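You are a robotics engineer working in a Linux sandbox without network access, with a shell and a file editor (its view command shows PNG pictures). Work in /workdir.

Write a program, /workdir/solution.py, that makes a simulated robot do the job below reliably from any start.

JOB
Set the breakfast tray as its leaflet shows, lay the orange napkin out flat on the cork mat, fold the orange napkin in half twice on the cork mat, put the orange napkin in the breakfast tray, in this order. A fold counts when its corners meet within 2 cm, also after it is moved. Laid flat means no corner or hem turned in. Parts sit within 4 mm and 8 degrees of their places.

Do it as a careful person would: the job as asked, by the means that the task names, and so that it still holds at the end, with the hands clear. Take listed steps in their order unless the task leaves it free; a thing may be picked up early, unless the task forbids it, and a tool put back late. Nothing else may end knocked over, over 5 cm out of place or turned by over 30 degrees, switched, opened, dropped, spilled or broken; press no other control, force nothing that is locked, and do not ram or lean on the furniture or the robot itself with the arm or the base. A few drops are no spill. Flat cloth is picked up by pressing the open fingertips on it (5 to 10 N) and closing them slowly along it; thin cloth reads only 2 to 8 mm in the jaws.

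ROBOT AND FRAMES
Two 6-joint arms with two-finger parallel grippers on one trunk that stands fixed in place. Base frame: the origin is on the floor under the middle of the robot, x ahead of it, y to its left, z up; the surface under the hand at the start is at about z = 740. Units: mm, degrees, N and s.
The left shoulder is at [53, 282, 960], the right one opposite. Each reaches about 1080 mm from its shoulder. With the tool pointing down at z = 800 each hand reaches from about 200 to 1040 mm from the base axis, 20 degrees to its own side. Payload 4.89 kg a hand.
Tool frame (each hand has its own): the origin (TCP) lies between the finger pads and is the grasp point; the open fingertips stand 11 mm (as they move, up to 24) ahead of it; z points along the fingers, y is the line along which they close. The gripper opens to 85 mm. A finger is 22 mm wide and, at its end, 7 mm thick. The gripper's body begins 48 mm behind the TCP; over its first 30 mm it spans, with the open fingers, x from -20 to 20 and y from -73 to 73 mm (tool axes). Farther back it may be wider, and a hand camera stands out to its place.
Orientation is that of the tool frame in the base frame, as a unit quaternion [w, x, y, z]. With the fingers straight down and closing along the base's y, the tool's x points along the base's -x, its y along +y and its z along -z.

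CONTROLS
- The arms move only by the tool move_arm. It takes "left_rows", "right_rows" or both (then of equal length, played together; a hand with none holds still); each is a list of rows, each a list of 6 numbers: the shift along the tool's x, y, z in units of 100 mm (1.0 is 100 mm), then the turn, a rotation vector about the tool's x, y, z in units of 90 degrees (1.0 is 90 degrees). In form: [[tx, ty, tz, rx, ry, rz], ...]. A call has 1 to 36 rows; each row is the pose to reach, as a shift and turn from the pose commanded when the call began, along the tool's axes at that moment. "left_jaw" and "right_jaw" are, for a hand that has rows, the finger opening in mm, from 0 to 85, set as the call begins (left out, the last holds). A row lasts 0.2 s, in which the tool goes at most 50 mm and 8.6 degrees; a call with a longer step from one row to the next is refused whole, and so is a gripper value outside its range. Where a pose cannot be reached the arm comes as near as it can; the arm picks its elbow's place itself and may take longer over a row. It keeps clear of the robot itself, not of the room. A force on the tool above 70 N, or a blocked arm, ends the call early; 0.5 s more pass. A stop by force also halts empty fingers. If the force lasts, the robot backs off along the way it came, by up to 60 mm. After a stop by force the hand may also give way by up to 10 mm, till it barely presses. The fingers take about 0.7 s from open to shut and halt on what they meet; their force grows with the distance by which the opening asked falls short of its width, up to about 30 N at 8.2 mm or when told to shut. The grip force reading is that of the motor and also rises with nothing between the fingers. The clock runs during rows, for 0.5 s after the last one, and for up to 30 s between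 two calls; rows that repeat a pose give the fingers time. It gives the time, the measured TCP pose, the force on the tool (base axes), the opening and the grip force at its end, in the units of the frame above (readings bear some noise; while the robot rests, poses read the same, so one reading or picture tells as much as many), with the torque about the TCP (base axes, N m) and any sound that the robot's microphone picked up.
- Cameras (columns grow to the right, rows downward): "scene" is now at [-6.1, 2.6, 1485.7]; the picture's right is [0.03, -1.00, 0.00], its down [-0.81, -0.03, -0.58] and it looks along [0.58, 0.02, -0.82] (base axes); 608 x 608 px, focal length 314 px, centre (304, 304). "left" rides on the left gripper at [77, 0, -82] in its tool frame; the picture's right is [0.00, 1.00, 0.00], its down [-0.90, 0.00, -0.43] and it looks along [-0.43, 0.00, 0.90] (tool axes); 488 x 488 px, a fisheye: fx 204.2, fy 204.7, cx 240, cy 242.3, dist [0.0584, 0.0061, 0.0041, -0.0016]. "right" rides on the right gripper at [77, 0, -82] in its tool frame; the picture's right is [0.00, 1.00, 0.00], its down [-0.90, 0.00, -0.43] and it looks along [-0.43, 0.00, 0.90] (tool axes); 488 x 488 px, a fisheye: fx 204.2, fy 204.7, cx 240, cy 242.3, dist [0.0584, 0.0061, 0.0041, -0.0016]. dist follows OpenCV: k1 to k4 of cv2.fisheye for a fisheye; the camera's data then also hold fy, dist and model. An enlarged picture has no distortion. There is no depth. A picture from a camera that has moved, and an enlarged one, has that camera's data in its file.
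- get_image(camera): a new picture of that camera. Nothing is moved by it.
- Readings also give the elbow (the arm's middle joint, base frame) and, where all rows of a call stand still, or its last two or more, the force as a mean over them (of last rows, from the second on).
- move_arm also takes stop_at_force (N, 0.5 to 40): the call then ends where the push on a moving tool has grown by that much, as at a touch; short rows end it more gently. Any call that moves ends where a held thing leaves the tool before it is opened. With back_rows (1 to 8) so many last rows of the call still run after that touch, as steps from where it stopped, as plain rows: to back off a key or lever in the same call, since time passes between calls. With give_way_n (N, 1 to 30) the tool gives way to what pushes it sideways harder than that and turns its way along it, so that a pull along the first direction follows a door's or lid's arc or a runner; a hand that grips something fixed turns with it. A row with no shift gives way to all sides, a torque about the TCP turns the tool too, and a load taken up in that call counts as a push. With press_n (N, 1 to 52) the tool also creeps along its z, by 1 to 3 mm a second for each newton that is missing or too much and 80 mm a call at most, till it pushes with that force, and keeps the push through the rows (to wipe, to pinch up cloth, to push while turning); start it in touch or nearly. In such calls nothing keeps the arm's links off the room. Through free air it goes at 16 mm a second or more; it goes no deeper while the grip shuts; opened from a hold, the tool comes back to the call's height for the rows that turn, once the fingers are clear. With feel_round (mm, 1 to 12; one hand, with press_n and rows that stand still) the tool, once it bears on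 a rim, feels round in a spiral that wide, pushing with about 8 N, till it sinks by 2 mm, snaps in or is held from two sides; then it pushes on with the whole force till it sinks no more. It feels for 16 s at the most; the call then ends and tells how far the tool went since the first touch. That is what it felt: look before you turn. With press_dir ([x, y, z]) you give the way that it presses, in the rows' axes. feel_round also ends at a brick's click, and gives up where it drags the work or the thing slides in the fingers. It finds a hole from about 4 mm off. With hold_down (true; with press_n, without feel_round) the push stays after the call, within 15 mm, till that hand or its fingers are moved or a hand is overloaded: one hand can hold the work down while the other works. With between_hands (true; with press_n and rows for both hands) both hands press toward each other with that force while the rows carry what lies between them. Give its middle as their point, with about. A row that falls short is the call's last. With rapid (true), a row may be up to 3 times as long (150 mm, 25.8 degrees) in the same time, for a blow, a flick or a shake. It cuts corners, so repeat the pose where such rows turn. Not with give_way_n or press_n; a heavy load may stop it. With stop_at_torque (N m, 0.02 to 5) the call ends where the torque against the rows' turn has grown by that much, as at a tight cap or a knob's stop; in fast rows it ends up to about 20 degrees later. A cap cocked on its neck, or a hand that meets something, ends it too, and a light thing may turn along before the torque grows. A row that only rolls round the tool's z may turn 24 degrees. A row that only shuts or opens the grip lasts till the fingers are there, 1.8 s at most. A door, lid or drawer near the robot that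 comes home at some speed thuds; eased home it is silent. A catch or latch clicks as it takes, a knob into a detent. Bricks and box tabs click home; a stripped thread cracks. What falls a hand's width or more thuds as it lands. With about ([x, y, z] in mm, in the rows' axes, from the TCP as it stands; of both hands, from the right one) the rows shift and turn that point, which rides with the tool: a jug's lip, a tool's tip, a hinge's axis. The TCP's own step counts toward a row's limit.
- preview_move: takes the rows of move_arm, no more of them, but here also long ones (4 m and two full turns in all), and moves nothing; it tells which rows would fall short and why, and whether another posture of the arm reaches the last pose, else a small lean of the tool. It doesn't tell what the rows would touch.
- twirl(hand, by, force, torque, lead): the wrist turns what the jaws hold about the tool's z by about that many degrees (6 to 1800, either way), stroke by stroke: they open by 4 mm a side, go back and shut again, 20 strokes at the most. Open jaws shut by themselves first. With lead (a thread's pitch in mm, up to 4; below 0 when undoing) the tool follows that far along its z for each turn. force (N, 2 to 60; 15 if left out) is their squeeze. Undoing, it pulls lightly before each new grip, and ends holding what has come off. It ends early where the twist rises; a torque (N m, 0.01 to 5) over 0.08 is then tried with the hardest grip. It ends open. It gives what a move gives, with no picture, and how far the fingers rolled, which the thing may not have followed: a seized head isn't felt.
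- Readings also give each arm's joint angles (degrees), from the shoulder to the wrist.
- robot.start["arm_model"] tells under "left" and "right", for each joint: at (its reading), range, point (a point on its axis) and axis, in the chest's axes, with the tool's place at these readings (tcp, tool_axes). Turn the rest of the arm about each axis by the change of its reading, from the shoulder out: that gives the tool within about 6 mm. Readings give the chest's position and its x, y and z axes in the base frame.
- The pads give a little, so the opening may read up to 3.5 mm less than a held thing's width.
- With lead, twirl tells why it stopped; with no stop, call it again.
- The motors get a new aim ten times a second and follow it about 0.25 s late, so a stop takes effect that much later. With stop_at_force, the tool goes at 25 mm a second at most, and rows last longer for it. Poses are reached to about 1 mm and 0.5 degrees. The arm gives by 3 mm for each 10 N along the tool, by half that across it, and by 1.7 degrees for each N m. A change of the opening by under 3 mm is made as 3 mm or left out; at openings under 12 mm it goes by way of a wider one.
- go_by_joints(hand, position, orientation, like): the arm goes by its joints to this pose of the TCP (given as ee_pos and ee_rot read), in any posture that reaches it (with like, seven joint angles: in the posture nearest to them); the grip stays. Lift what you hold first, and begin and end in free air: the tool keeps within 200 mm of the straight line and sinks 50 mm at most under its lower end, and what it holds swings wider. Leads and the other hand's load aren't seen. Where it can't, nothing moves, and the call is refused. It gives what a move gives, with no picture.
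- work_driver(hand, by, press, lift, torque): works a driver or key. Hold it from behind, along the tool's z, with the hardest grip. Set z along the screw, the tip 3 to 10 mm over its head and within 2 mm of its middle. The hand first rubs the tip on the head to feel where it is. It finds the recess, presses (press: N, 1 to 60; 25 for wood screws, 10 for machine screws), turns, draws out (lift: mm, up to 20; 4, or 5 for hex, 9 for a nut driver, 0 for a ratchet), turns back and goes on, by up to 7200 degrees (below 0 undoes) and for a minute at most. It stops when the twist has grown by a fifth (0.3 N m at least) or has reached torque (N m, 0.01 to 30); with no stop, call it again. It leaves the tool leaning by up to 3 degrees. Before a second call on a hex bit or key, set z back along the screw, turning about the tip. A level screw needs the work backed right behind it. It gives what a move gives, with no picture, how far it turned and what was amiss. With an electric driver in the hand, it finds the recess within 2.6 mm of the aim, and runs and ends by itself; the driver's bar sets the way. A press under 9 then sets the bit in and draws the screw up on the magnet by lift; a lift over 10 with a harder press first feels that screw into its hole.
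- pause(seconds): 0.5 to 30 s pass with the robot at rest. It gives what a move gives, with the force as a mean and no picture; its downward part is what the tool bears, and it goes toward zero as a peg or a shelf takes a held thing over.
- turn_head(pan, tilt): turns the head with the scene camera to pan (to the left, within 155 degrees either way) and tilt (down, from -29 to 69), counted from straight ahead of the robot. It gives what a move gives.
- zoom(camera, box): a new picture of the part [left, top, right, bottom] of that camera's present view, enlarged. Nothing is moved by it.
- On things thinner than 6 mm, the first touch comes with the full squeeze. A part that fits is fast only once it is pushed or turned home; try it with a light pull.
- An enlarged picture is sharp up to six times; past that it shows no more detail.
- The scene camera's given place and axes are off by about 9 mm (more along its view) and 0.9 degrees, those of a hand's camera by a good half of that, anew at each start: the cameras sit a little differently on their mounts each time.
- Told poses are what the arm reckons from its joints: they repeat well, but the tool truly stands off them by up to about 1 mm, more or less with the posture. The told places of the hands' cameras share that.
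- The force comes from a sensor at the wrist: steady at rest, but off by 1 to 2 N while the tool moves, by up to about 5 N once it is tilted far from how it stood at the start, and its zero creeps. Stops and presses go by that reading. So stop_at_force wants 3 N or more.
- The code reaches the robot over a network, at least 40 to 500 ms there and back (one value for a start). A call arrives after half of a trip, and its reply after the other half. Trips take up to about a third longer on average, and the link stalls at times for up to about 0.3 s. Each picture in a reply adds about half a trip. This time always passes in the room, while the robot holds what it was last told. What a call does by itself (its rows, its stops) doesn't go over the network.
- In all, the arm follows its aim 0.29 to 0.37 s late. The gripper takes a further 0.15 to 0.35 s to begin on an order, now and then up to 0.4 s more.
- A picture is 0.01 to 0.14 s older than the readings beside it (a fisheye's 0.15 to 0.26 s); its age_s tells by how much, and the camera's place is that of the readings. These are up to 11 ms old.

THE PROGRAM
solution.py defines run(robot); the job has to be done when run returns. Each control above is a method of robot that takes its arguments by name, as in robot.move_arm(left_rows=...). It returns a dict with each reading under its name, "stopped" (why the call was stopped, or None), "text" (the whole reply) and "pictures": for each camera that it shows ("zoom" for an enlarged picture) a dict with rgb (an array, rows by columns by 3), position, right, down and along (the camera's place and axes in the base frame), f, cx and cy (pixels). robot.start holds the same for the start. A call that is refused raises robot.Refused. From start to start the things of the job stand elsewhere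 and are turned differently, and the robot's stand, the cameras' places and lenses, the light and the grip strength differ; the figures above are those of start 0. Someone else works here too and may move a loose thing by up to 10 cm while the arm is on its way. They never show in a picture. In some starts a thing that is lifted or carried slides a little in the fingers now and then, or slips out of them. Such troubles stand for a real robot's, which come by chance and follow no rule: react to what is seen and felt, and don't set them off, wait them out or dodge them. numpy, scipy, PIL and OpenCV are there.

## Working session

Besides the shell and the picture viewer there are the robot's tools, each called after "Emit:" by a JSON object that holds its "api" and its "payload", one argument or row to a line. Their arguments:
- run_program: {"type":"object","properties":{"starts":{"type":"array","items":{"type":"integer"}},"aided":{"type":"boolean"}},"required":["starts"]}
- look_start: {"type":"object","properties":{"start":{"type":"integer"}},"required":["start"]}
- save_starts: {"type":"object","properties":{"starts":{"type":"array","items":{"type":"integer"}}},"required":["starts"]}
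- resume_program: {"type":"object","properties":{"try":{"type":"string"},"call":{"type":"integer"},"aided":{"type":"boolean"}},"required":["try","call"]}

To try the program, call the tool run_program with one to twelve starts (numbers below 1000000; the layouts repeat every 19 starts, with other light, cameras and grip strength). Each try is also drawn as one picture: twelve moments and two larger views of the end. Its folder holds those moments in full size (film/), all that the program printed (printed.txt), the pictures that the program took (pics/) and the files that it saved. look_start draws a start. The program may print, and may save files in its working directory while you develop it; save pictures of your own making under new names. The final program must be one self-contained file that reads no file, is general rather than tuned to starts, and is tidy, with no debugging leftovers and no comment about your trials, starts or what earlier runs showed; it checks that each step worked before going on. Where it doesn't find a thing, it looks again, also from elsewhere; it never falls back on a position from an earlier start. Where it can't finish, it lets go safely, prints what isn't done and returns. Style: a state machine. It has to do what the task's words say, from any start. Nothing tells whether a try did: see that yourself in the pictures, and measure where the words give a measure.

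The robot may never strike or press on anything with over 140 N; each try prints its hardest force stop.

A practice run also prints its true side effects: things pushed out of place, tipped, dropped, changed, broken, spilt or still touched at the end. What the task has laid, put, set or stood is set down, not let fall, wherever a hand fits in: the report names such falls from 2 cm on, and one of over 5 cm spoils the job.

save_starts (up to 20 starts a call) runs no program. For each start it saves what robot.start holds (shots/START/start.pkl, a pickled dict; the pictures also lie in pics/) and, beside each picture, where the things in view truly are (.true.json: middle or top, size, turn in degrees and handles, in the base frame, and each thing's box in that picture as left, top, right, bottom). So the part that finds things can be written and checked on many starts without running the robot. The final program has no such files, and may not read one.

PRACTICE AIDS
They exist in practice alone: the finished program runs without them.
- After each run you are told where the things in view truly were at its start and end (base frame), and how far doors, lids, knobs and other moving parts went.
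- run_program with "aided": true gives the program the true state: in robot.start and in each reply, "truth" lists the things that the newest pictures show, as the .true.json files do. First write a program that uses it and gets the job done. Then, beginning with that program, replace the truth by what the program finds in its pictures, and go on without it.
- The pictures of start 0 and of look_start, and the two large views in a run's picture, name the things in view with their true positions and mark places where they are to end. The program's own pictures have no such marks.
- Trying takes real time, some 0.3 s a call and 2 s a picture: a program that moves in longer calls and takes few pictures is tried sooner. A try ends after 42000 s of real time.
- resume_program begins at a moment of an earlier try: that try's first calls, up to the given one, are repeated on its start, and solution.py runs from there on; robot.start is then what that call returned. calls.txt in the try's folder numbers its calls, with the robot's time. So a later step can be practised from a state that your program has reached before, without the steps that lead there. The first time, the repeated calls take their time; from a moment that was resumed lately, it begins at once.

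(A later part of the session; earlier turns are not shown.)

```bash
cd /workdir && cat dev/p6_tray.py
```

```text
# ----------------------------------------------------------- state machine

STEPS = ("set the tray", "lay the napkin out flat", "fold the napkin twice", "put the napkin in the tray")
PARK_Z = 1120.0
HOVER_Z = 880.0
# Where in the tray a fallen part is laid, which way its foot then points, and where it is stood up.
LYING_SPOT, LYING_WAY, STANDING_SPOT = (-35.0, 10.0), -75.0, (-35.0, 90.0)


class Stuck(Exception):
    """The job cannot be finished."""


class Survey:
    """States that find the mat and the tray. Each state is a method that returns the next one."""

    def __init__(self, body):
        self.body = body
        self.facing = body.readings["head pan, tilt"][0]
        self.mat = self.tray = None
        self.attempts = Counter()
        self.steps_done = 0

    def attempt(self, what, limit):
        """Counts one more go at something, and tells how many came before."""
        if self.attempts[what] >= limit:
            raise Stuck("could not " + what)
        self.attempts[what] += 1
        return self.attempts[what] - 1

    def surface(self, point):
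        tops = (rack_of(self.tray), TRAY_FLOOR_Z + RACK_DEPTH), (self.tray, TRAY_FLOOR_Z), (self.mat, MAT_Z)
        return at_height(point, next((z for slab, z in tops if slab.outside_by(point) < 0), TABLE_Z))

    def parking(self, hand):
        angle = 1.5 * self.facing + 22 * SIDE[hand]
        return Pose(at_height(shoulder(hand) + 430 * heading(angle), PARK_Z), tool_down(angle + 18 * SIDE[hand]))

    def find_mat(self):
        tries = self.attempt("find the cork mat", 5)
        self.body.travel({hand: self.parking(hand) for hand in SIDE}, PARK_Z)
        self.body.turn_head(self.facing + (0, 25, -25, 50, -50)[tries], 48)
        self.mat = find_slab(self.body.look("scene"), MAT_SIZE, 700 * heading(self.facing), self.facing)
        return self.find_tray if self.mat else self.find_mat

    def find_tray(self):
        tries = self.attempt("find the tray", 8)
        over = self.mat.point(-30, (-350, -500, -200, 0)[tries % 4], 1050)
        self.body.travel({"right": camera_over("right", over, self.mat.yaw)}, 1050, jaws=85, settle=1)
        self.tray = find_slab(self.body.look("right"), TRAY_SIZE, over, self.mat.yaw)
        return self.calibrate_cameras if self.tray else self.find_tray

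    def calibrate_cameras(self):
        """Finds how the cameras sit on their mounts, from the tray's and the mat's edges."""
        body, mat = self.body, self.mat
        pictures = [("right", body.zoom("right", circle(self.tray.centre, 235)).picture),
                    ("scene", body.zoom("scene", circle(mat.centre, 300)).picture)]
        body.travel({"left": camera_over("left", mat.point(-60, 100, 1060), mat.yaw)}, 1060, jaws=85, settle=2)
        pictures.append(("left", body.zoom("left", Slab((420, 420, 0), *mat.place).vertices()).picture))
        for turn, z in ((-75, 910), (0, 870), (85, 910)):
            spots = {hand: mat.point(-160, 160 * side) for hand, side in SIDE.items()}
            body.travel({hand: camera_over(hand, at_height(spots[hand], z), mat.yaw + turn) for hand in SIDE},
                        z, jaws=85, settle=2)
            pictures += [(hand, body.zoom(hand, circle(spots[hand], 110)).picture) for hand in SIDE]
        errors, self.mat, self.tray, seen = calibrate(pictures, mat, self.tray)
        body.errors.update(errors)
        return self.choose_part if seen > 0.6 else self.find_mat


class TraySetting(Survey):
    """States that stand the parts in the tray's rack, with the right hand."""

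    def __init__(self, body):
        super().__init__(body)
        self.waiting = list(PARTS)
        self.things, self.suspects = [], []
        self.target = self.width = self.source = self.grip = self.fallen = None

    @property
    def part(self):
        return self.waiting[0]

    def loose(self, kind):
        return [thing.foot for thing in self.things if thing.kind == kind]

    def note(self, seen):
        """Updates where the things stand that are not in the rack yet."""
        seats = [seat_of(part, self.tray) for part in PARTS if part not in self.waiting]
        for thing in seen:
            if all(norm(level(thing.foot - seat)) > 20 for seat in seats):
                self.forget(thing.foot)
                if thing.kind != "pot":
                    self.things = [old for old in self.things if old.kind != thing.kind]
                self.things.append(thing)

    def forget(self, place):
        self.things = [thing for thing in self.things if norm(level(thing.foot - place)) > 22]

    def missing(self):
        wanted = Counter(part.kind for part in self.waiting)
        return [kind for kind in wanted if len(self.loose(kind)) != wanted[kind]]

    def choose_part(self):
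        if not self.waiting:
            return self.find_napkin
        if self.part.kind in self.missing():
            return self.look_at_suspect if self.suspects else self.search_parts
        feet, self.suspects = self.loose(self.part.kind), []
        self.target = feet[0]
        return self.tell_salt if len(feet) > 1 else self.pick_part

    def search_parts(self):
        """Looks over the tray's surroundings, tile by tile, till everything still needed is found."""
        tries = self.attempt("find the " + self.part.name, 9)
        ahead, left, z = ((-70, 0, 1020), (-150, -80, 980), (-120, 150, 980))[tries % 3]
        self.body.travel({"right": camera_over("right", self.tray.point(ahead, left, z), self.tray.yaw)},
                         HOVER_Z, jaws=85, settle=2)
        self.things, tiles = [], []
        for tile in ((-180, 130), (-180, -40), (-180, -210), (-30, -240), (-150, 280), (-30, -70), (-30, 100),
                     (0, 270), (120, -240)):
            centre = self.tray.point(*tile)
            tiles.append((self.body.zoom("right", circle(centre + 40 * UP, 115)), centre))
            self.note(find_things(*tiles[-1], 150))
            if not self.missing():
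                break
        if self.part.kind in self.missing():
            self.suspects = self.likely_places(tiles)
        return self.choose_part

    def tell_salt(self):
        """Looks at both pots from the side; the paler one holds the salt."""
        self.attempt("tell the salt from the pepper", 8)
        shades = []
        for foot in self.loose("pot"):
            others = [thing.foot for thing in self.things if thing.foot is not foot]

            def free_view(turn):
                line = foot + np.outer((30, 50, 70), heading(self.tray.yaw + turn))
                return min(45, *(norm((line - other)[:, :2]).min() for other in others))

            side = max((-60, 60, -90, 90, -30, 30), key=free_view)
            eye = at_height(foot + 190 * heading(self.tray.yaw + side), HOVER_Z)
            self.body.travel({"right": camera_over("right", eye, self.tray.yaw - 45 * np.sign(side))},
                             HOVER_Z, jaws=85, settle=1)
            shades.append(paleness(self.body.zoom("right", circle(foot + 25 * UP, 60)), foot))
        self.target = self.loose("pot")[int(np.argmax(shades))]
        return self.pick_part if max(shades) > 1.5 * min(shades) else self.search_parts

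    def sight(self, pose, jaws):
        """Goes to the pose and gives (view, the target's mark as seen), or None if it has gone."""
        self.body.travel({"right": pose}, pose.p[2], jaws=jaws, settle=2)
        view = self.body.zoom("right", circle(self.target + 40 * UP, 75))
        seen = find_things(view, self.target, 110)
        foot = nearest(seen, self.part.kind, self.target, 18)
        self.forget(self.target)
        self.note(seen)
        self.suspects = [self.target] if foot is None else []
        return None if foot is None else (view, foot + SHAPES[self.part.kind].mark * UP)

    def standing(self):
        return self.things + [Thing(part.kind, seat_of(part, self.tray)) for part in PARTS
                              if part not in self.waiting and part.hole != self.part.hole]

    def others(self):
        """The things that the part in work has to keep clear of."""
        return [thing for thing in self.standing() if norm(level(thing.foot - self.target)) > 22]

    def grip_pose(self, foot, yaw, tilt):
        turn = tool_down(yaw, tilt)
        pads = foot + (self.part.tips + 12) * UP
        return Pose(pads - (tip_length(2 * SHAPES[self.part.kind].radius) - 12) * turn[:, 2], turn)

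    def held_at(self, foot):
        """The pose that has the held part upright, with its foot at this place."""
        return Pose(foot + self.grip.p, self.grip.R)

    def choose_grip(self, opening):
        """The heading and tilt at which the hand reaches the target with most room for its fingers."""
        def merit(grip):
            yaw, tilt = grip
            return (min(finger_room(self.target, yaw, opening, self.others(), self.tray), 12)
                    + 100 * all(reaches("right", self.grip_pose(self.target + z * UP, *grip)) for z in (0, 72))
                    - 0.01 * abs(yaw - self.tray.yaw) + 0.1 * tilt)

        return max(itertools.product(self.tray.yaw + np.arange(-90, 91, 10), range(0, -29, -4)), key=merit)

    def lower(self, pose, speed):
        """Feels its way down to the pose; tells whether it got there."""
        return any(self.body.move({"right": [pose]}, speed, stop_at_force=5)
                   and self.body.pose("right").p[2] < pose.p[2] + 3 for _ in range(2))

    def pick_part(self):
        tries = self.attempt("pick up the " + self.part.name, 12)
        body, shape = self.body, SHAPES[self.part.kind]
        opening = 2 * shape.radius + 14
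        first = self.sight(camera_over("right", at_height(self.target, HOVER_Z), self.tray.yaw), 85)
        if first is None:
            return self.choose_part
        self.target = first[1] - shape.mark * UP
        if tries >= 2 and rack_of(self.tray).outside_by(self.target) < shape.radius + 10:
            self.fallen = Fallen(1.0, self.surface(self.target) + shape.radius * UP, self.tray.yaw)
            return self.lay_out
        yaw, tilt = self.choose_grip(opening)
        second = self.sight(self.grip_pose(self.target + 72 * UP, yaw, tilt), opening)
        if second is None:
            return self.choose_part
        foot = triangulate([first, second]) - shape.mark * UP
        if not -4 < foot[2] - TABLE_Z < 32 or norm(level(foot - self.target)) > 6:
            return self.choose_part
        self.source, self.grip = self.grip_pose(foot, yaw, tilt), self.grip_pose(np.zeros(3), self.tray.yaw, tilt)
        return self.carry_part if self.grasp() else self.start_over

    def clamp(self, width, leeway):
        """Grips the part, an egg gently; notes the jaws' opening if they have found about this width."""
        jaws = width - (5 if self.part.kind == "egg" else 10)
        self.body.stay(["right"], jaws=jaws)
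        if max(jaws + 1.5, width - leeway) < self.body.opening("right") < width + leeway:
            self.width = self.body.opening("right")

    def grasp(self):
        """Comes down on the part and grips it; tells whether it has got it."""
        if self.body.move({"right": [above(self.source, 40)]}) and self.lower(self.source, 20):
            self.clamp(2 * SHAPES[self.part.kind].radius, 3.5)
        if self.holding():
            self.forget(self.target)
        return self.holding()

    def holding(self):
        return self.width is not None and self.body.opening("right") > self.width - 2.5

    def let_go(self):
        self.body.stay(["right"], jaws=max(self.width or 0, 2 * SHAPES[self.part.kind].radius) + 14)
        self.width = None
        self.body.move({"right": [self.body.raised("right", HOVER_Z)]}, speed=120, settle=1)

    def start_over(self):
        """Puts a part that is still in the hand back where it stood, and looks anew."""
        if self.holding():
            self.body.travel({"right": above(self.source, 25)}, HOVER_Z)
            self.lower(self.source, 12)
        self.let_go()
        return self.search_parts

    def convey(self, start, end):
        """Carries the part low over the rim, round the rack and the other things; tells whether it got there."""
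        others, radius = self.others(), SHAPES[self.part.kind].radius

        def through(via):
            return np.vstack([np.linspace(a, b, int(norm(b - a) / 20) + 2) for a, b in ((start, via), (via, end))])

        def gap(via):
            return room(through(via), others) - radius

        def cost(via):
            over_rack = np.sum(rack_of(self.tray).outside_by(through(via)) < radius + 8)
            return np.hypot(norm(via - start), norm(via - end)) + 30 * (over_rack - min(gap(via), 15))

        via = min(Plan((start + end) / 2, 180, 30).points.reshape(-1, 3), key=cost)
        feet = through(via)
        from_rim = np.abs(self.tray.outside_by(feet) + 3) - radius
        feet[:, 2] = np.maximum(end[2], TABLE_Z + (np.interp(from_rim, (20, 45), (38, 18)) if gap(via) > 8 else 95))
        now = self.body.pose("right")
        way = [Pose(pose.p, between(now, pose, min(k / 12, 1)).R) for k, pose in enumerate(map(self.held_at, feet))]
        return (self.body.move({"right": [self.body.raised("right", way[0].p[2])]}, 50) and self.holding()
                and self.body.move({"right": [*way[1:], self.held_at(end)]}, 150, settle=2) and self.holding())

    def carry_part(self):
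        """Stops beside the rack for a fresh look at the tray, then brings the part over its place."""
        lookout = self.tray.point(70, -42, TABLE_Z + 21)
        if not self.convey(self.target, lookout):
            return self.start_over
        rack = np.array([self.tray.point(a, b, TRAY_RIM_Z) for a in (-130, 130) for b in (-180, 20)])
        tray, seen = refine_slab(self.body.zoom("right", rack), self.tray)
        if seen < 0.2:
            self.start_over()
            return self.find_tray
        self.tray = tray
        return self.seat_part if self.convey(lookout, seat_of(self.part, tray) + 30 * UP) else self.start_over

    def enters_hole(self, seat):
        """Steps the part down into the hole's mouth; tells whether it went in without meeting the rim."""
        body = self.body
        body.move({"right": [self.held_at(seat + (RACK_DEPTH + 4) * UP)]}, speed=40, settle=4)
        free = body.force("right")[2]
        for _ in range(5):
            body.nudge({"right": -1.5 * UP})
            if body.force("right")[2] > free + 2.8:
                return False
        return True

    def seat_part(self):
        seat = seat_of(self.part, self.tray)
        for place in (seat, *circle(seat, 1.5, 6)[[0, 2, 4, 1, 3, 5]]):
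            if self.part.kind == "egg" or self.enters_hole(place):
                self.lower(self.held_at(place), 10)
                if self.body.pose("right").p[2] < self.held_at(place).p[2] + (10 if self.part.kind == "egg" else 5.5):
                    self.let_go()
                    return self.check_part
            self.body.nudge({"right": 7 * UP})
        return self.start_over

    def check_part(self):
        seat = seat_of(self.part, self.tray)
        if not stands_at(self.body.zoom("right", circle(seat + 40 * UP, 45)), self.part.kind, seat):
            self.attempt("seat the " + self.part.name, 4)
            self.source = self.held_at(seat + 3 * UP)
            return self.seat_part if self.grasp() else self.start_over
        self.waiting.pop(0)
        return self.choose_part


class PartRighting(TraySetting):
    """States that stand a fallen part up again in the tray, from where it is picked up like any other."""

    def __init__(self, body):
        super().__init__(body)
        self.top_view = None

    def plausible(self, fallen):
        """Whether a match may be the part; the longer the search, the less it need look like it."""
        match, middle, _ = fallen
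        least = np.interp(self.attempts["find the " + self.part.name], (2, 7), (0.8, 0.6))
        return (match > least + 0.06 * (rack_of(self.tray).outside_by(middle) < 0)
                and self.mat.local(middle)[0] > TABLE_FRONT and room(middle[None], self.standing()) > 10)

    def likely_places(self, tiles):
        """The few places in the views [(view, middle)] that look most like the part lying on its side."""
        matches = (fallen for view, centre in tiles for fallen in find_fallen(view, self.part.kind, centre, 125))
        places = []
        for fallen in sorted(filter(self.plausible, matches), key=lambda fallen: -fallen.match):
            if all(norm(fallen.middle - place) > 28 for place in places):
                places.append(fallen.middle)
        return places[:4]

    def look_at_suspect(self):
        body, place = self.body, self.surface(self.suspects.pop(0))
        body.travel({"right": camera_over("right", at_height(place, HOVER_Z), self.tray.yaw)},
                    HOVER_Z, jaws=85, settle=2)
        self.top_view = body.zoom("right", circle(place + 25 * UP, 65))
        self.note(find_things(self.top_view, place, 70))
        if self.part.kind not in self.missing():
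            return self.check_egg if self.part.kind == "egg" else self.choose_part
        self.fallen = _, middle, way = find_fallen(self.top_view, self.part.kind, place, 25, 0.5)[0]
        if not self.plausible(self.fallen):
            return self.choose_part
        in_place = norm(self.tray.local(middle) - LYING_SPOT) < 35
        return self.stand_up if in_place and abs(wrap(way - self.tray.yaw - LYING_WAY)) < 25 else self.lay_out

    def astride(self, middle, yaw, tilt, width):
        """The pose that has the fingers on both sides of the part's middle."""
        turn = tool_down(yaw, tilt)
        return Pose(middle - (tip_length(width) - SHAPES[self.part.kind].radius / 2) * turn[:, 2], turn)

    def transfer(self, source, goal, width, lift):
        """Grips the part at one pose and sets it down at another; then it is to be looked at again."""
        body = self.body
        if body.travel({"right": above(source, 50)}, HOVER_Z, jaws=width + 12, settle=1):
            self.lower(source, 20)
        if norm(body.pose("right").p - source.p) < 15:
            self.clamp(width, 9)
        if self.holding():
            body.travel({"right": above(goal, 20)}, source.p[2] + lift, speed=100)
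        if self.holding():
            self.lower(body.shifted("right", (goal.p[2] - 4 - body.pose("right").p[2]) * UP), 10)
        self.forget(source.p)
        self.suspects = [body.fingertips("right")]
        self.let_go()
        return self.choose_part

    def lay_out(self):
        """Takes the part by its sides or by its ends, and lays it in the open, ready to be stood up."""
        tries = self.attempt("lay out the fallen " + self.part.name, 8)
        shape, (_, middle, way) = SHAPES[self.part.kind], self.fallen
        spot = self.tray.point(*LYING_SPOT, TRAY_FLOOR_Z + shape.radius)

        def plan(turn):
            width = shape.height if turn % 180 else 2 * shape.radius
            return (self.astride(middle, way + turn, 0, width),
                    self.astride(spot, self.tray.yaw + LYING_WAY + turn, 0, width), width)

        def merit(turn):
            *poses, width = plan(turn)
            return (min(finger_room(middle, way + turn, width + 12, self.standing(), self.tray), 12)
                    + 100 * all(reaches("right", pose) for pose in poses) + 3 * (turn % 180 == 90 * (tries % 2)))

        return self.transfer(*plan(max((0, 180, 90, 270), key=merit)), 75)

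    def swing_upright(self, middle, way, pitch):
        """Grips the part with the fingers slanted toward its foot, and turns that foot down."""
        self.attempt("stand up the fallen " + self.part.name, 8)
        shape, tilt = SHAPES[self.part.kind], 30 + pitch / 2
        width, spot = 2 * shape.radius, self.tray.point(*STANDING_SPOT, TRAY_FLOOR_Z + shape.height / 2)
        return self.transfer(self.astride(middle, way, tilt, width),
                             self.astride(spot, self.tray.yaw + LYING_WAY, tilt - 90 - pitch, width), width, 40)

    def measure_egg(self, middle, way, pitch):
        """Looks at the egg from the side as well, since it rests at many angles."""
        eye = at_height(middle - 190 * heading(way + 90), HOVER_Z - 20)
        self.body.travel({"right": camera_over("right", eye, way + 90)}, HOVER_Z - 20, settle=2)
        return fit_egg([self.top_view, self.body.zoom("right", circle(middle, 45))], middle, way, pitch)

    def stand_up(self):
        lie = self.fallen.middle, self.fallen.way, SHAPES[self.part.kind].pitch
        return self.swing_upright(*(self.measure_egg(*lie) if self.part.kind == "egg" else lie))

    def check_egg(self):
        middle = self.surface(self.loose("egg")[0]) + SHAPES["egg"].mark * UP
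        middle, way, pitch = self.measure_egg(middle, self.tray.yaw + LYING_WAY, -90)
        return self.choose_part if pitch < -81 else self.swing_upright(middle, way, pitch)
```

```bash
cd /workdir && sed -n 1,290p dev/p7_napkin.py
```

```text
PINCH_OPENING = 52.0
PINCH_FORCE = 7.0

# depth: how far inside the cloth's outline the middle of the open fingers comes down.
# tilt: if the outer finger is tilted down beside the cloth, it sweeps all layers up against the inner one.
Pinch = namedtuple("Pinch", "opening depth tilt")
ON_TOP = Pinch(42.0, 0.0, 0.0)
WIDER = Pinch(54.0, 0.0, 0.0)
TWO_LAYERS = Pinch(42.0, 16.5, 1.5)
FOUR_LAYERS = Pinch(36.0, 14.0, 4.0)

RIDGE = 16.0
EDGE_INSET = 8.0
CORNER_CLEARANCE = 65.0
LONGEST_HANG = 1.18 * NAPKIN_SIDE
RIGHTMOST = -165.0
JUT = 19.0
# The lower fingertip's way under the jutting end: (ahead of the table's edge, above the table's top).
SCOOP = ((-30, 30), (-30, -30), (-3, -30), (-3, -30), (-3, -14), (-6, 0), (-6, 7))
SCOOP_GAPE = 42.0
# The second fold's way: (share of the span, height per span, share of the hand's first slant).
PAGE_TURN = ((0.03, 0.1, 1), (0.2, 0.29, 0.8), (0.5, 0.38, 0), (0.8, 0.23, -0.7), (0.95, 0.07, -0.7), (1, 0, -0.7))


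def beside(edge, inset=EDGE_INSET):
    """The place, just inside an edge, for a pinch that closes along that edge."""
    return Corner(edge.tip + inset * heading(edge.inward), edge.inward + 90)


def turned_to(yaw, closing):
    """The hand's heading nearest to `yaw` at which its fingers close along the bearing `closing`."""
    return yaw + wrap(closing - 90.0 - yaw, 180.0)


def poised(hand, hold, opening, height):
    """The pose that has both fingertips at the same height above a hold."""
    down = leaning(hand, hold, opening, level_tips=True)
    return within_reach(hand, Pose(down.p + 11 * abs(down.R[2, 0]) * UP - height * down.R[:, 2], down.R))


def pinchable(hand, hold, opening, inside):
    """The hold, or the least turned one a little further `inside`, that level fingertips reach; or None."""
    for turn in sorted(range(-90, 91, 10), key=abs):
        option = Hold(hold.tip + opening / 2 * abs(np.sin(np.radians(turn))) * inside, hold.yaw + turn)
        pose = poised(hand, option, opening, 0)
        if norm(level(pose.p + tip_length(opening) * pose.R[:, 2] - option.tip)) < 3:
            return option
    return None


class ClothHandling(PartRighting):
    """The moves by which the hands watch, pinch, carry and lay the napkin."""

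    def __init__(self, body):
        super().__init__(body)
        self.holds = {}

    def effort(self, tips):
        """How awkward it is to have the fingertips at {hand: place}."""
        cost = sum(strain(hand, tip) ** 2 / 50 + 0.01 * norm(tip - shoulder(hand)) for hand, tip in tips.items())
        if len(tips) == 2:
            outward = bearing(sum(unit(tip - shoulder(hand)) for hand, tip in tips.items()))
            cost += 4 * (wrap(bearing(tips["left"] - tips["right"]) - outward - 90) / 45) ** 8
        return cost

    def share_out(self, items, place=lambda item: item):
        """Gives one or two items to the hands that reach their places best."""
        options = [dict(zip(hands, items)) for hands in itertools.permutations(SIDE, len(items))]
        return min(options, key=lambda option: self.effort({hand: place(option[hand]) for hand in option}))

    def best_hand(self, *places):
        return min((hand for hand in SIDE if hand not in self.holds),
                   key=lambda hand: sum(self.effort({hand: place}) for place in places))

    def approach(self, goals, jaws):
        """Brings hands to their goals, once an idle hand is out of their way."""
        idle = {hand: self.parking(hand) for hand in SIDE if hand not in goals and hand not in self.holds}
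        goals = {**idle, **goals}

        def one_by_one():
            return all([self.body.travel({hand: goal}, HOVER_Z, settle=2) for hand, goal in goals.items()])

        return self.body.travel(goals, HOVER_Z, jaws=jaws, settle=2) or one_by_one() or one_by_one()

    def watch(self, around, half):
        """The napkin as a free hand sees it from above, or None."""
        hand = self.best_hand(around)
        eye = around + sum(60 * unit(around - hold.tip) for hold in self.holds.values())
        self.approach({hand: camera_over(hand, at_height(eye, TABLE_Z + 1.2 * half), bearing(eye - shoulder(hand)))}, 85)
        return find_cloth(self.body.zoom(hand, circle(around, half)), around, 1.3 * half)

    def pinch(self, corners, kind=ON_TOP):
        """Pinches the cloth at {hand: corner}; tells whether every hand has got it."""
        body, opening = self.body, kind.opening
        sweep = opening / 2 if kind.tilt else 0.0

        def hold(hand):
            corner = corners[hand]
            easy = bearing(corner.tip - shoulder(hand))
            partner = {**self.holds, **corners}.get(OTHER[hand])
            if partner:
                camera_away = 0.7 if norm(partner.tip - corner.tip) < 180 else 0.3 * (len(corners) - 1)
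                easy += camera_away * wrap(bearing(partner.tip - corner.tip) - easy)
            tip = self.surface(corner.tip + (kind.depth + sweep) * heading(corner.inward))
            return pinchable(hand, Hold(tip, turned_to(easy, corner.inward)), opening, heading(corner.inward - 90))

        def pose(hand, height):
            (place, turn), inward = poised(hand, holds[hand], opening, height), corners[hand].inward
            outer_finger_down = spin(heading(inward - 90), kind.tilt)
            return Pose(place - sweep * heading(inward), outer_finger_down @ turn)

        holds = {hand: hold(hand) for hand in corners}
        if not (all(holds.values()) and self.approach({hand: pose(hand, 45) for hand in corners}, opening)
                and body.move({hand: [pose(hand, 5)] for hand in corners}, speed=120)):
            return False
        body.stay(corners, 3, press_n=PINCH_FORCE)
        step = {hand: sweep / 3 * heading(corner.inward) for hand, corner in corners.items()}
        for share in (2 / 3, 1 / 3) if sweep else (1 / 3,):
            body.nudge(step, 3, share * opening, press_n=PINCH_FORCE)
        body.nudge(step, 3, 0)
        body.nudge(dict.fromkeys(corners, 14 * UP), 4)
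        self.holds.update(holds)
        return self.gripping()

    def seize(self, corners):
        """Pinches, and pinches more widely with a hand that has come up empty."""
        for kind in (ON_TOP, WIDER):
            if self.pinch(corners, kind):
                return True
            self.release([hand for hand in corners if self.body.opening(hand) <= 0.4])
            corners = {hand: corner for hand, corner in corners.items() if hand not in self.holds}
            if not corners:
                break
        return False

    def gripping(self):
        return all(self.body.opening(hand) > 0.4 for hand in self.holds)

    def carry(self, stages, speed=200.0):
        """Takes the holding hands through [{hand: hold}]; tells whether they still have the cloth."""
        paths = {hand: [] for hand in self.holds}
        for stage in stages:
            count = 1 + int(max(max(norm(stage[hand].tip - hold.tip) / (speed * ROW_SECONDS),
                                    norm(np.subtract(stage[hand][1:], hold[1:])) / ROW_TURN)
                                for hand, hold in self.holds.items()))
            for hand, hold in self.holds.items():
                steps = zip(*(np.linspace(now, then, count + 1) for now, then in zip(hold, stage[hand])))
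                paths[hand] += [leaning(hand, Hold(*step)) for step in steps][1:]
            self.holds = dict(stage)
        for _ in range(3):
            if self.body.move(paths, speed=245):
                return self.gripping()
            if not (self.body.felt_slip() and self.gripping()):
                break
            done = np.argmin(sum(norm([pose.p - self.body.pose(hand).p for pose in paths[hand]]) for hand in paths))
            paths = {hand: path[done:] for hand, path in paths.items()}
        return False

    def lifted(self, height):
        return {hand: hold._replace(tip=at_height(hold.tip, MAT_Z + height)) for hand, hold in self.holds.items()}

    def release(self, hands=SIDE):
        """Opens hands and lifts them off; the last ones to carry the cloth set it down first."""
        body = self.body
        hands = [hand for hand in hands if self.holds.pop(hand, None)]
        drops = {hand: MAT_Z + 50 - body.pose(hand).p[2] for hand in hands if body.opening(hand) > 0.4}
        if not self.holds and any(drop < -10 for drop in drops.values()):
            body.move({hand: [within_reach(hand, body.shifted(hand, drop * UP))] for hand, drop in drops.items()}, 150)
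        if hands:
            body.stay(hands, 2, jaws=PINCH_OPENING)
            body.move({hand: [body.raised(hand, HOVER_Z - 50)] for hand in hands}, speed=100)

    def abreast(self, middle, way, width):
        """The places of the holding hands on either side of `middle`, across the bearing `way`."""
        if len(self.holds) == 1:
            return dict.fromkeys(self.holds, middle)
        return self.share_out([middle + side * width / 2 * heading(way + 90.0) for side in (-1, 1)])

    def lay_effort(self, tail, way, width, length, drag):
        ends = self.abreast(tail + length * heading(way), way, width)
        starts = {hand: tip + (length + 15) * UP - (length + drag) * heading(way) for hand, tip in ends.items()}
        local = self.mat.local(np.array([*ends.values(), *starts.values()]))
        astray = np.maximum(np.maximum((-195, RIGHTMOST) - local, local - (210, 400)), 0)
        return self.effort(ends) + self.effort(starts) / 2 + np.sum(astray ** 2) / 10

    def plan_lay(self, width, length, drag, worker, turns):
        """Where to leave the cloth's tail for the worker hand, and which way to draw it."""
        def cost(option):
            tail, way = option
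            ends = self.abreast(tail + length * heading(way), way, width)
            tails = tail + np.outer((-30, 110), heading(way))
            widest = self.mat.local(tail + 0.5 * length * heading(way))
            return (self.lay_effort(tail, way, width, length, drag)
                    + 3 * self.effort({**ends, worker: (tail + ends.get(worker, tail)) / 2})
                    + 0.05 * norm(tail - self.mat.centre)
                    + 5 * np.maximum(self.mat.outside_by(tails), 0).sum() + np.sum(np.minimum(widest + 50, 0) ** 2) / 5)

        spots = itertools.product(range(-120, 151, 30), repeat=2)
        return min(((self.mat.point(*spot, MAT_Z), self.mat.yaw + turn)
                    for spot in spots for turn in turns), key=cost)

    def tauten(self):
        """Draws the hands apart till they feel the cloth between them; tells how much width that gained."""
        apart = unit(self.holds["left"].tip - self.holds["right"].tip)

        def wider(by):
            return {hand: hold._replace(tip=hold.tip + by / 2 * SIDE[hand] * apart) for hand, hold in self.holds.items()}

        def span():
            return (self.body.fingertips("left") - self.body.fingertips("right")) @ apart

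        before = span()
        self.body.move({hand: [leaning(hand, hold)] for hand, hold in wider(130).items()}, speed=10, stop_at_force=3.5)
        gain = span() - before - 5
        self.holds = wider(gain)
        return gain

    def lay(self, tail, way, width, length, drag, slack=False, flap=0.0, sides=None):
        """Lets the held cloth hang free, then draws it along `way` while lowering it.

        A flap that hangs in front of the hands is kept off the table till the end.
        `sides` may tell in which direction from the middle each hand is to be.
        """
        def stages(*path):
            return [{hand: self.holds[hand]._replace(tip=tail + ahead * heading(way) + width / 2 * side + height * UP,
                                                     yaw=yaws[hand])
                     for hand, side in sides.items()} for ahead, height in path]

        head = tail + length * heading(way)
        sides = sides or {hand: unit(tip - head) for hand, tip in self.abreast(head, way, width).items()}
        if len(sides) == 1:
            yaws = {hand: turned_to(bearing(head - shoulder(hand)), way) for hand in sides}
        else:
            turn = wrap(bearing(sides["left"]) - bearing(self.holds["left"].tip - self.holds["right"].tip))
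            yaws = {hand: hold.yaw + turn for hand, hold in self.holds.items()}
        hanging, touching = (-drag, length + 20), (55 - drag, length - 25)
        if not (self.carry([self.lifted(0.7 * length)]) and self.carry(stages(hanging) * 5)):
            return False
        if slack:
            width += self.tauten()
            rightmost = self.mat.local(head + width / 2 * sides["right"])[1]
            tail = tail + max(RIGHTMOST - rightmost, 0) * self.mat.left
        return (self.carry(stages(hanging, hanging, touching, (length + 35 - drag, 25 + flap)), 130)
                and self.carry(stages((length - 15, 15 + flap), (length, 6), (length, 6)), 80))


class NapkinSpreading(ClothHandling):
    """States that lay the napkin out flat on the mat. They pinch clear of its corners, which would stay creased."""

    def __init__(self, body):
        super().__init__(body)
        self.cloth = self.expected = self.tail = self.worker = self.length = None
        self.spreadings = 0

    def find_napkin(self):
        tries = self.attempt("find the napkin", 8)
        self.steps_done = 1
        self.release()
        cloth = self.watch(self.mat.point(0, (280, 0, -300, 450)[tries % 4], MAT_Z), 300)
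        if cloth is None:
            return self.find_napkin
        self.expected = cloth.centre
        return self.inspect_napkin

    def near_sides(self):
        return self.cloth.sides_by_hem(self.mat.yaw + 180, CORNER_CLEARANCE)

    def inspect_napkin(self):
        self.attempt("lay the napkin out flat", 30)
        self.steps_done = 1
        self.release()
        self.cloth = cloth = self.watch(self.expected, 250)
        if cloth is None:
            return self.find_napkin
        self.expected, moved = cloth.centre, norm(cloth.centre - self.expected)
        if moved > 80:
            return self.inspect_napkin
        whole = (NAPKIN_SIDE - 15, NAPKIN_SIDE + 15)
        if cloth.measures(whole, whole, np.interp(self.spreadings, (1, 4), (15, 27))):
            return self.fold_once if self.mat.outside_by(cloth.outline).max() < -3 else self.slide_back
        if self.near_sides():
            return self.take_sides
        if cloth.area < 0.35 * NAPKIN_SIDE ** 2 or not cloth.corners():
            return self.take_heap
        self.tail = min(cloth.corners(), key=lambda tail: 2 * abs(tail.angle - 90) - norm(tail.tip - cloth.centre))
        return self.take_edge

    def regroup(self):
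        """Goes on with a hand that still has the napkin, if there is one."""
```

```bash
cd /workdir && sed -n 291,560p dev/p7_napkin.py; cat dev/e9.py dev/dbg.py
```

```text
        holders = [hand for hand in self.holds if self.body.opening(hand) > 0.4]
        self.release(set(SIDE) - set(holders[:1]))
        self.approach({}, 85)
        self.length = LONGEST_HANG
        return self.draw_out if holders else self.inspect_napkin

    def take_heap(self):
        self.length = 0.9 * NAPKIN_SIDE
        hand = self.best_hand(self.cloth.centre)
        middle = Corner(self.cloth.centre, bearing(self.cloth.centre - shoulder(hand)) + 90)
        return self.draw_out if self.seize({hand: middle}) else self.inspect_napkin

    def draw_out(self):
        """Hangs the napkin from one hand and lays it out long; a corner ends up as its tail."""
        (holder,), (self.worker,) = self.holds, set(SIDE) - set(self.holds)
        tail, way = self.plan_lay(0, self.length, 140, self.worker, range(0, 360, 15))
        self.expected = tail + 0.55 * self.length * heading(way)
        self.cloth = self.lay(tail, way, 0, self.length, 140) and self.watch(tail + 100 * heading(way), 200)
        if self.cloth:
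            reach = norm(self.holds[holder].tip - self.cloth.outline).max()
            if reach < 0.91 * NAPKIN_SIDE:
                self.release()
            if reach < NAPKIN_SIDE / 2:
                self.cloth = self.watch(self.cloth.centre, 200)
        if not self.cloth:
            return self.inspect_napkin
        self.tail = self.cloth.farthest_corner(-heading(way))
        return self.take_edge

    def take_edge(self):
        """Pinches the straighter of the two edges that meet at the tail; a tight bundle is taken nearer its tip."""
        tries = self.attempt("get hold of an edge of the napkin", 24)
        self.length = LONGEST_HANG
        self.worker = self.best_hand(self.tail.tip, self.mat.point(0, 300))
        clearance = CORNER_CLEARANCE if self.cloth.area > 0.22 * NAPKIN_SIDE ** 2 else CORNER_CLEARANCE / 2
        edges = [self.cloth.along_from(self.tail, way * clearance) for way in (-1, 1)]
        edge, other = sorted(edges, key=lambda edge: abs(edge.angle - 180) - norm(edge.tip - self.tail.tip)
                             - 0.1 * edge.tip @ self.mat.ahead + 50 * (abs(self.mat.outside_by(edge.tip)) < 30))
        if not self.seize({self.worker: beside(edge, 13 + 6 * (tries % 3 == 2))}):
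            return self.regroup if tries % 2 else self.inspect_napkin
        if (edge.tip - other.tip) @ self.mat.ahead > 0:
            self.worker = OTHER[self.worker]
        return self.lay_across if len(self.holds) == 2 else self.draw_out

    def lay_across(self):
        """Stretches the napkin between both hands, and lays it down with its tail toward the robot."""
        width, length = norm(level(self.holds["left"].tip - self.holds["right"].tip)) - 20, 0.8 * NAPKIN_SIDE
        tail, way = self.plan_lay(width, length, 70, self.worker, range(-45, 46, 15))
        if not self.lay(tail, way, width, length, 70, slack=True):
            return self.regroup
        self.expected = (self.holds["left"].tip + self.holds["right"].tip - length * heading(way)) / 2 - 6 * UP
        self.release([self.worker])
        self.cloth = self.watch(self.expected, 230)
        if not self.cloth or self.near_sides():
            return self.inspect_napkin
        self.tail = self.cloth.farthest_corner(-heading(way - 25 * SIDE[self.worker]))
        return self.take_next_edge

    def take_next_edge(self):
        """Moves the free hand on to the edge on its own side of the tail; now and then it starts afresh."""
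        if self.attempt("work along the napkin's edges", 32) % 4 == 3:
            return self.regroup
        hand, self.worker = self.worker, OTHER[self.worker]
        edge = self.cloth.along_from(self.tail, -SIDE[hand] * CORNER_CLEARANCE)
        return self.lay_across if self.seize({hand: beside(edge, 10)}) else self.regroup

    def take_sides(self):
        grips = self.share_out([beside(edge) for edge in self.near_sides()], lambda grip: grip.tip)
        return self.spread if self.seize(grips) else self.inspect_napkin

    def spread(self):
        """Lays the napkin toward the robot, so that the flap in front of the hands unfolds over the table's edge."""
        length = NAPKIN_SIDE - CORNER_CLEARANCE - RIDGE
        width = norm(self.holds["left"].tip - self.holds["right"].tip) - 8
        tail = self.mat.point(TABLE_FRONT - 30 + length, 0, MAT_Z)
        self.expected = self.mat.point(-80, 0, MAT_Z)
        if not self.lay(tail, self.mat.yaw + 180, width, length, 90, slack=True, flap=40):
            return self.regroup
        self.release(self.share_out([self.mat.point(100, 0, MAT_Z)]))
        self.cloth = self.watch(self.expected, 220)
        if not self.cloth or self.cloth.area < 0.5 * NAPKIN_SIDE ** 2:
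            return self.regroup
        self.release()
        self.spreadings += 1
        return self.slide_back

    def slide_back(self):
        """Presses on the napkin near its far hem, and slides it to the middle of the mat."""
        body = self.body
        hem = self.cloth.side_facing(self.mat.ahead)
        start, end = hem.tip - 40 * self.mat.ahead, self.mat.point(NAPKIN_SIDE / 2 - 40, 0, MAT_Z)
        hand = self.best_hand(start, end)
        hold = Hold(start, self.mat.yaw)
        last = poised(hand, hold._replace(tip=end), 85, 3)
        first = Pose(last.p + start - end, last.R)
        if self.approach({hand: above(first, 40)}, 85) and body.move({hand: [first]}, 120):
            body.stay([hand], 2, press_n=4)
            body.nudge({hand: end - start}, 16, press_n=4)
            body.nudge({hand: 30 * UP}, 2)
        self.expected = self.mat.point(0, 0, MAT_Z)
        return self.inspect_napkin


class NapkinServing(NapkinSpreading):
    """States that fold the napkin and put it in the tray."""

    def __init__(self, body):
        super().__init__(body)
        self.closed_side = None
        self.bite = self.grips_tried = 0

    def scoop_hold(self, left, slant, ahead, up, opening):
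        """The hand, and the slanted hold that has its lower fingertip this far from the table's edge."""
        tip = self.mat.point(TABLE_FRONT + ahead, left, TABLE_Z + up)
        hand = self.best_hand(self.mat.point(200, left))
        yaw = turned_to(bearing(tip - shoulder(hand)), self.mat.yaw)
        across = spin(self.mat.left, -slant) @ self.mat.ahead
        return hand, Hold(tip + opening / 2 * across, yaw, slant * np.sign(wrap(self.mat.yaw - yaw)))

    def scoop_way(self, left, slant):
        """The hand, its opening, and the poses that take its lower finger under the jutting end."""
        opening = SCOOP_GAPE / np.sin(np.radians(slant))
        holds = [self.scoop_hold(left, slant, *place, opening) for place in SCOOP]
        return holds[0][0], opening, [leaning(*hold, opening) for hold in holds]

    def scoop_slant(self, left):
        """The greatest slant for which the trunk leaves room; 0 if there is none."""
        for slant in range(55, 33, -3):
            hand, _, poses = self.scoop_way(left, slant)
            if all(clear_of_trunk(hand, pose) for pose in poses):
                return slant
        return 0

    def plan_strip(self):
        """Where to lay the napkin once folded: if the trunk leaves room, with one end over the table's edge."""
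        left = max((0, -20, -40), key=lambda left: self.scoop_slant(left + 15))
        return self.mat.point(TABLE_FRONT - JUT + NAPKIN_SIDE / 2 if self.scoop_slant(left + 15) else 0, left, MAT_Z)

    def fold_once(self):
        """Pinches up both ends of the fold line, and lays the two hanging halves down on each other."""
        self.steps_done, self.grips_tried = 2, -1
        mat, half = self.mat, NAPKIN_SIDE / 2
        far = self.best_hand(mat.point(half, 0))
        sides = {far: mat.ahead, OTHER[far]: -mat.ahead}
        edges = {hand: beside(self.cloth.side_facing(side)) for hand, side in sides.items()}
        self.expected, width = self.plan_strip(), norm(edges["left"].tip - edges["right"].tip)
        if not self.pinch(edges):
            return self.inspect_napkin
        laid = self.lay(self.expected + half / 2 * mat.left, mat.yaw - 90, width, half - RIDGE, 70, sides=sides)
        return self.check_strip if laid else self.regroup

    def check_strip(self):
        self.release()
        self.cloth, half = self.watch(self.expected, 210), NAPKIN_SIDE / 2
        self.grips_tried += 1
        if not (self.grips_tried < 3 and self.cloth
                and self.cloth.measures((half - 11, half + 11), (NAPKIN_SIDE - 18, NAPKIN_SIDE + 18), 20)):
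            return self.inspect_napkin
        return self.scoop_end if self.jut() > 5 else self.sweep_end

    def strip_end(self, sign):
        """The place to hold at the strip's far (1) or near (-1) end."""
        crease = self.cloth.corner_facing(sign * self.mat.ahead - self.mat.left)
        return self.cloth.edge_near(crease + 82 * self.mat.left, bearing(-sign * self.mat.ahead))

    def jut(self):
        return TABLE_FRONT + NAPKIN_SIDE - self.mat.local(self.strip_end(1).tip)[0]

    def scoop_end(self):
        """Brings a finger up under the end that juts over the table's edge, and grips both layers flat."""
        body, left = self.body, self.mat.local(self.strip_end(-1).tip)[1]
        slant = max(self.scoop_slant(left) - 7 * self.grips_tried, 31)
        hand, opening, (ready, *way_in) = self.scoop_way(left, slant)
        if not (self.approach({hand: ready}, opening) and body.move({hand: way_in}, 60, settle=1)):
            return self.check_strip
        for narrower in np.linspace(opening, 20, 4)[1:]:
            _, hold = self.scoop_hold(left, slant, *SCOOP[-1], narrower)
            body.move({hand: [body.pose(hand), leaning(hand, hold, narrower)]}, 15, narrower)
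        body.stay([hand], jaws=0)
        self.holds[hand], self.bite = hold, self.jut()
        return self.fold_twice if self.gripping() else self.check_strip

    def sweep_end(self):
        """Sweeps up an end that lies on the mat."""
        end, self.bite = self.strip_end(-1), TWO_LAYERS.depth + TWO_LAYERS.opening / 2
        hand = self.best_hand(end.tip, self.strip_end(1).tip)
        return self.fold_twice if self.pinch({hand: end}, TWO_LAYERS) else self.check_strip

    def fold_twice(self):
        """Turns the held end of the strip over onto the other end."""
        (hand, (start, yaw, slant)), = self.holds.items()
        ahead, far_end = self.mat.ahead, self.strip_end(1).tip
        open_corner = self.cloth.farthest_corner(ahead + 0.6 * self.mat.left).tip
        span = ((open_corner - start) @ ahead - self.bite) * ahead + 5 * self.mat.left
        holds = [Hold(at_height(start + share * span, MAT_Z + 12 + rise * norm(span)), yaw, tilt * slant)
                 for share, rise, tilt in PAGE_TURN]
        if self.carry([{hand: hold} for hold in holds], 100):
            self.body.stay([hand], jaws=20)
            self.body.move({hand: [leaning(hand, holds[-1]._replace(tip=holds[-1].tip + 12 * (ahead + UP)))]}, 30)
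        self.release()
        self.expected, self.closed_side = far_end - NAPKIN_SIDE / 4 * ahead, heading(self.mat.yaw - 135)
        self.cloth = self.watch(self.expected, 160)
        return self.check_tray if self.is_square() else self.inspect_napkin

    def is_square(self):
        side = (NAPKIN_SIDE / 2 - 12, NAPKIN_SIDE / 2 + 14)
        return self.cloth is not None and self.cloth.measures(side, side, 16)

    def check_tray(self):
        """Makes sure where the tray stands now."""
        self.attempt("find the tray again", 3)
        self.steps_done = 3
        self.approach({"right": camera_over("right", self.tray.point(-30, 30, 1050), self.tray.yaw)}, 85)
        rough = find_slab(self.body.look("right"), TRAY_SIZE, self.tray.centre, self.tray.yaw)
        view = self.body.zoom("right", circle(self.tray.centre, 250))
        tray, seen = max((refine_slab(view, guess) for guess in (self.tray, rough) if guess), key=lambda fit: fit[1])
        if seen < 0.3:
            return self.check_tray
        self.tray = tray
        return self.serve

    def serve(self):
        """Draws the folded napkin by its closed corner, low over the rim and into the tray."""
        self.attempt("put the napkin in the tray", 6)
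        corner = self.cloth.corner_facing(self.closed_side)
        way, goal, lead = bearing(corner - self.cloth.centre), self.tray.point(0, 38, TRAY_FLOOR_Z), 74.0
        if self.pinch({"right": Corner(corner, way + 180)}, FOUR_LAYERS):
            stages = [self.lifted(20)]
            tip, yaw, _ = self.holds["right"]
            while norm(goal - tip + lead * heading(way)) > 110 and len(stages) < 25:
                turn = np.clip(wrap(bearing(goal - tip) - way), -20, 20)
                way, yaw = way + turn, yaw + turn
                tip = at_height(tip + 30 * heading(way), MAT_Z + 45)
                stages.append({"right": Hold(tip, yaw)})
            stages += [{"right": Hold(goal + share * lead * heading(way) + height * UP, yaw)}
                       for share, height in ((0.3, 35), (1, 10))][len(stages) == 1:]
            self.carry(stages, 80)
            self.closed_side = heading(way + wrap(yaw_of(self.body.pose("right")) - yaw))
            self.expected = at_height(self.body.fingertips("right") - lead * self.closed_side, TRAY_FLOOR_Z)
        self.release()
        return self.check_served

    def check_served(self):
        self.cloth = self.watch(self.expected, 160)
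        if not self.is_square():
            return self.inspect_napkin
        if self.tray.outside_by(self.cloth.outline).max() > 0:
            return self.serve
        self.steps_done = 4
        return None

    def stand_clear(self):
        """Sets down whatever the hands hold, and takes them away from the work."""
        self.release()
        if self.holding():
            self.start_over()
        self.approach({}, 85)

_c=ClothHandling.carry
def _carry(job,st,*a,**k):
    if STATE[0]=='fold_twice':
        b=job.body; h=list(job.holds)[0]; NPIC[0]+=1; cv2.imwrite('c%02dg.jpg'%NPIC[0],b.zoom(h,circle(b.fingertips(h),45)).rgb[...,::-1])
    r=_c(job,st,*a,**k)
    if STATE[0]=='fold_twice': snap(job,list(job.holds.values())[0].tip-60*job.mat.ahead,130)
    return r
ClothHandling.carry=_carry
def run(robot):
    spy=Spy(robot); job=NapkinServing(Body(spy))
    s=drive(job,job.find_mat,real=70*60)
    s=drive(job,s,until=('take_heap','take_edge','take_next_edge'),real=90*60)
    LOG('END',job.steps_done); print('steps',job.steps_done); job.stand_clear()

# ---- dev logging
import time, pickle, traceback
np.set_printoptions(precision=1, suppress=True, linewidth=200)
T0=time.time()
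def LOG(*a):
    with open('log.txt','a') as f: print(*a,file=f)
class Spy:
    def __init__(s,r):
        s._r=r; s.start=r.start; s.Refused=r.Refused; s.n=0; s.truth=r.start.get('truth'); s.t=0; s.npic=0
        if 'left_ee_pos' not in s.start: s.start=s.pause(seconds=0.5)
    def thing(s,n,key='centre'): return next((t for t in s.truth or [] if t['name']==n and key in t),None)
    def __getattr__(s,name):
        def call(**k):
            r=getattr(s._r,name)(**k); s.n+=1; s.t=r.get('time_s',s.t)
            if r.get('truth'): s.truth=r['truth']
            m=f"  [{s.n} {s.t}s r{time.time()-T0:.0f}] {name} "+' '.join(f"{a.replace('left','l').replace('right','r')}={len(v) if a.endswith('rows') else (round(v,1) if isinstance(v,float) else v)}" for a,v in k.items() if a!='box')
            for h in SIDE:
                if h+'_rows' in k and h+'_ee_pos' in r: m+=f" | {h[0]} {r[h+'_ee_pos']} o{r[h+'_opening']} g{r[h+'_gripper_force']} F{r[h+'_ft_force']}"
            if r['pictures']: s.npic+=1; m+=f' PIC{s.npic}'
            for l in r['text'].split('\n'):
                if not l.startswith(('time_s','left_','right_','chest','head','left joints','right joints','taken')) and 'has an f' not in l and l.strip(): m+='\n     TEXT '+l[:200]
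            t=s.thing('orange napkin')
            if t and t.get('own_corners')!=s.__dict__.get('last'):
                s.last=t.get('own_corners'); m+=f"\n     nap {[[int(v) for v in c] for c in t['own_corners']]} {t.get('lies_open')} {t.get('top_z')}"
            LOG(m); return r
        return call
def traced(name,fmt=str):
    f=globals()[name]
    def g(*a,**k):
        r=f(*a,**k); LOG('    ->',name,fmt(r)); return r
    globals()[name]=g
traced('find_things',lambda r:[(t.kind,np.round(t.foot,1).tolist()) for t in r]); traced('triangulate'); traced('paleness')
traced('refine_slab',lambda r:(np.round(r[0].place,2).tolist(),round(r[1],2)))
def _cal(r):
    pickle.dump((r[0],r[1].place,r[2].place),open('cal.pkl','wb')); return ({k:np.round(v,3).tolist() for k,v in r[0].items()},np.round(r[1].place,2).tolist(),np.round(r[2].place,2).tolist(),round(r[3],2))
traced('calibrate',_cal)
def drive(job,state,until=(),limit=1e9,real=1e9):
    try:
        while state is not None and state.__name__ not in until and job.body.robot.t<limit and time.time()-T0<real:
            LOG('STATE',state.__name__); STATE[0]=state.__name__; n=state.__name__; state=state()
            if n.startswith(('fold_','check_s','inspect')) and job.cloth:
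                report(job,n)
                if not n.startswith('ins'):
                    h=min(SIDE,key=lambda h:job.body.pose(h).p[2])
                    for p in ([np.array(job.body.robot.thing('orange napkin')['own_corners'][0])] if n!='fold_once' and job.body.robot.truth else []):
                        v=job.body.zoom(h,circle(p,60)); NPIC[0]+=1; cv2.imwrite('c%02dz.jpg'%NPIC[0],v.rgb[...,::-1])
    except Exception:
        LOG(traceback.format_exc()); print(traceback.format_exc()[-200:])
    return state

NPIC=[0]; STATE=['']
_fc=find_cloth
def find_cloth(view,around,half):
    cl=_fc(view,around,half); im=view.rgb.copy(); NPIC[0]+=1
    if cl:
        for c in cl.corners():
            a,b=np.int32(view.project(np.array([c.tip,c.tip-12*heading(c.inward)])))
            cv2.line(im,a,b,(0,255,0),2); cv2.putText(im,'%d'%c.angle,b,0,.6,(255,255,255),2)
        LOG('    -> cloth',NPIC[0],'area %.3f'%(cl.area/NAPKIN_SIDE**2),[(np.round(c.tip[:2]).tolist(),int(c.angle)) for c in cl.corners()] if half>100 else '')
    cv2.putText(im,STATE[0],(5,480),0,.8,(255,255,0),2)
    cv2.imwrite('c%02d%s.jpg'%(NPIC[0],'w' if half>100 else 'h'),im[...,::-1]); return cl

def snap(job,p,r=60):
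    v=job.body.zoom('scene',circle(p,r)); NPIC[0]+=1; cv2.imwrite('c%02ds.jpg'%NPIC[0],v.rgb[...,::-1])
def report(job,what):
    t=job.body.robot.thing('orange napkin'); cl=job.cloth; f=cl.frame()
    m=f"RESULT {what} sides {norm(f-np.roll(f,1,0))} gaps {np.array([cl.gap_to(p) for p in f])}"
    if t:
        C=np.array(t['own_corners']); m+=f" | open {t['lies_open']} top {t['top_z']} z {C[:,2]} d01,12,23,30,02,13 {np.array([norm(C[a]-C[b]) for a,b in ((0,1),(1,2),(2,3),(3,0),(0,2),(1,3))])}"
    LOG(m)
_tt=ClothHandling.tauten
def _tauten(job):
    g=_tt(job); LOG('    -> TAUT gain %.0f span %.0f'%(g,norm(job.holds['left'].tip-job.holds['right'].tip)),job.body.readings['left_ft_force'],job.body.readings['right_ft_force']); return g
ClothHandling.tauten=_tauten
```

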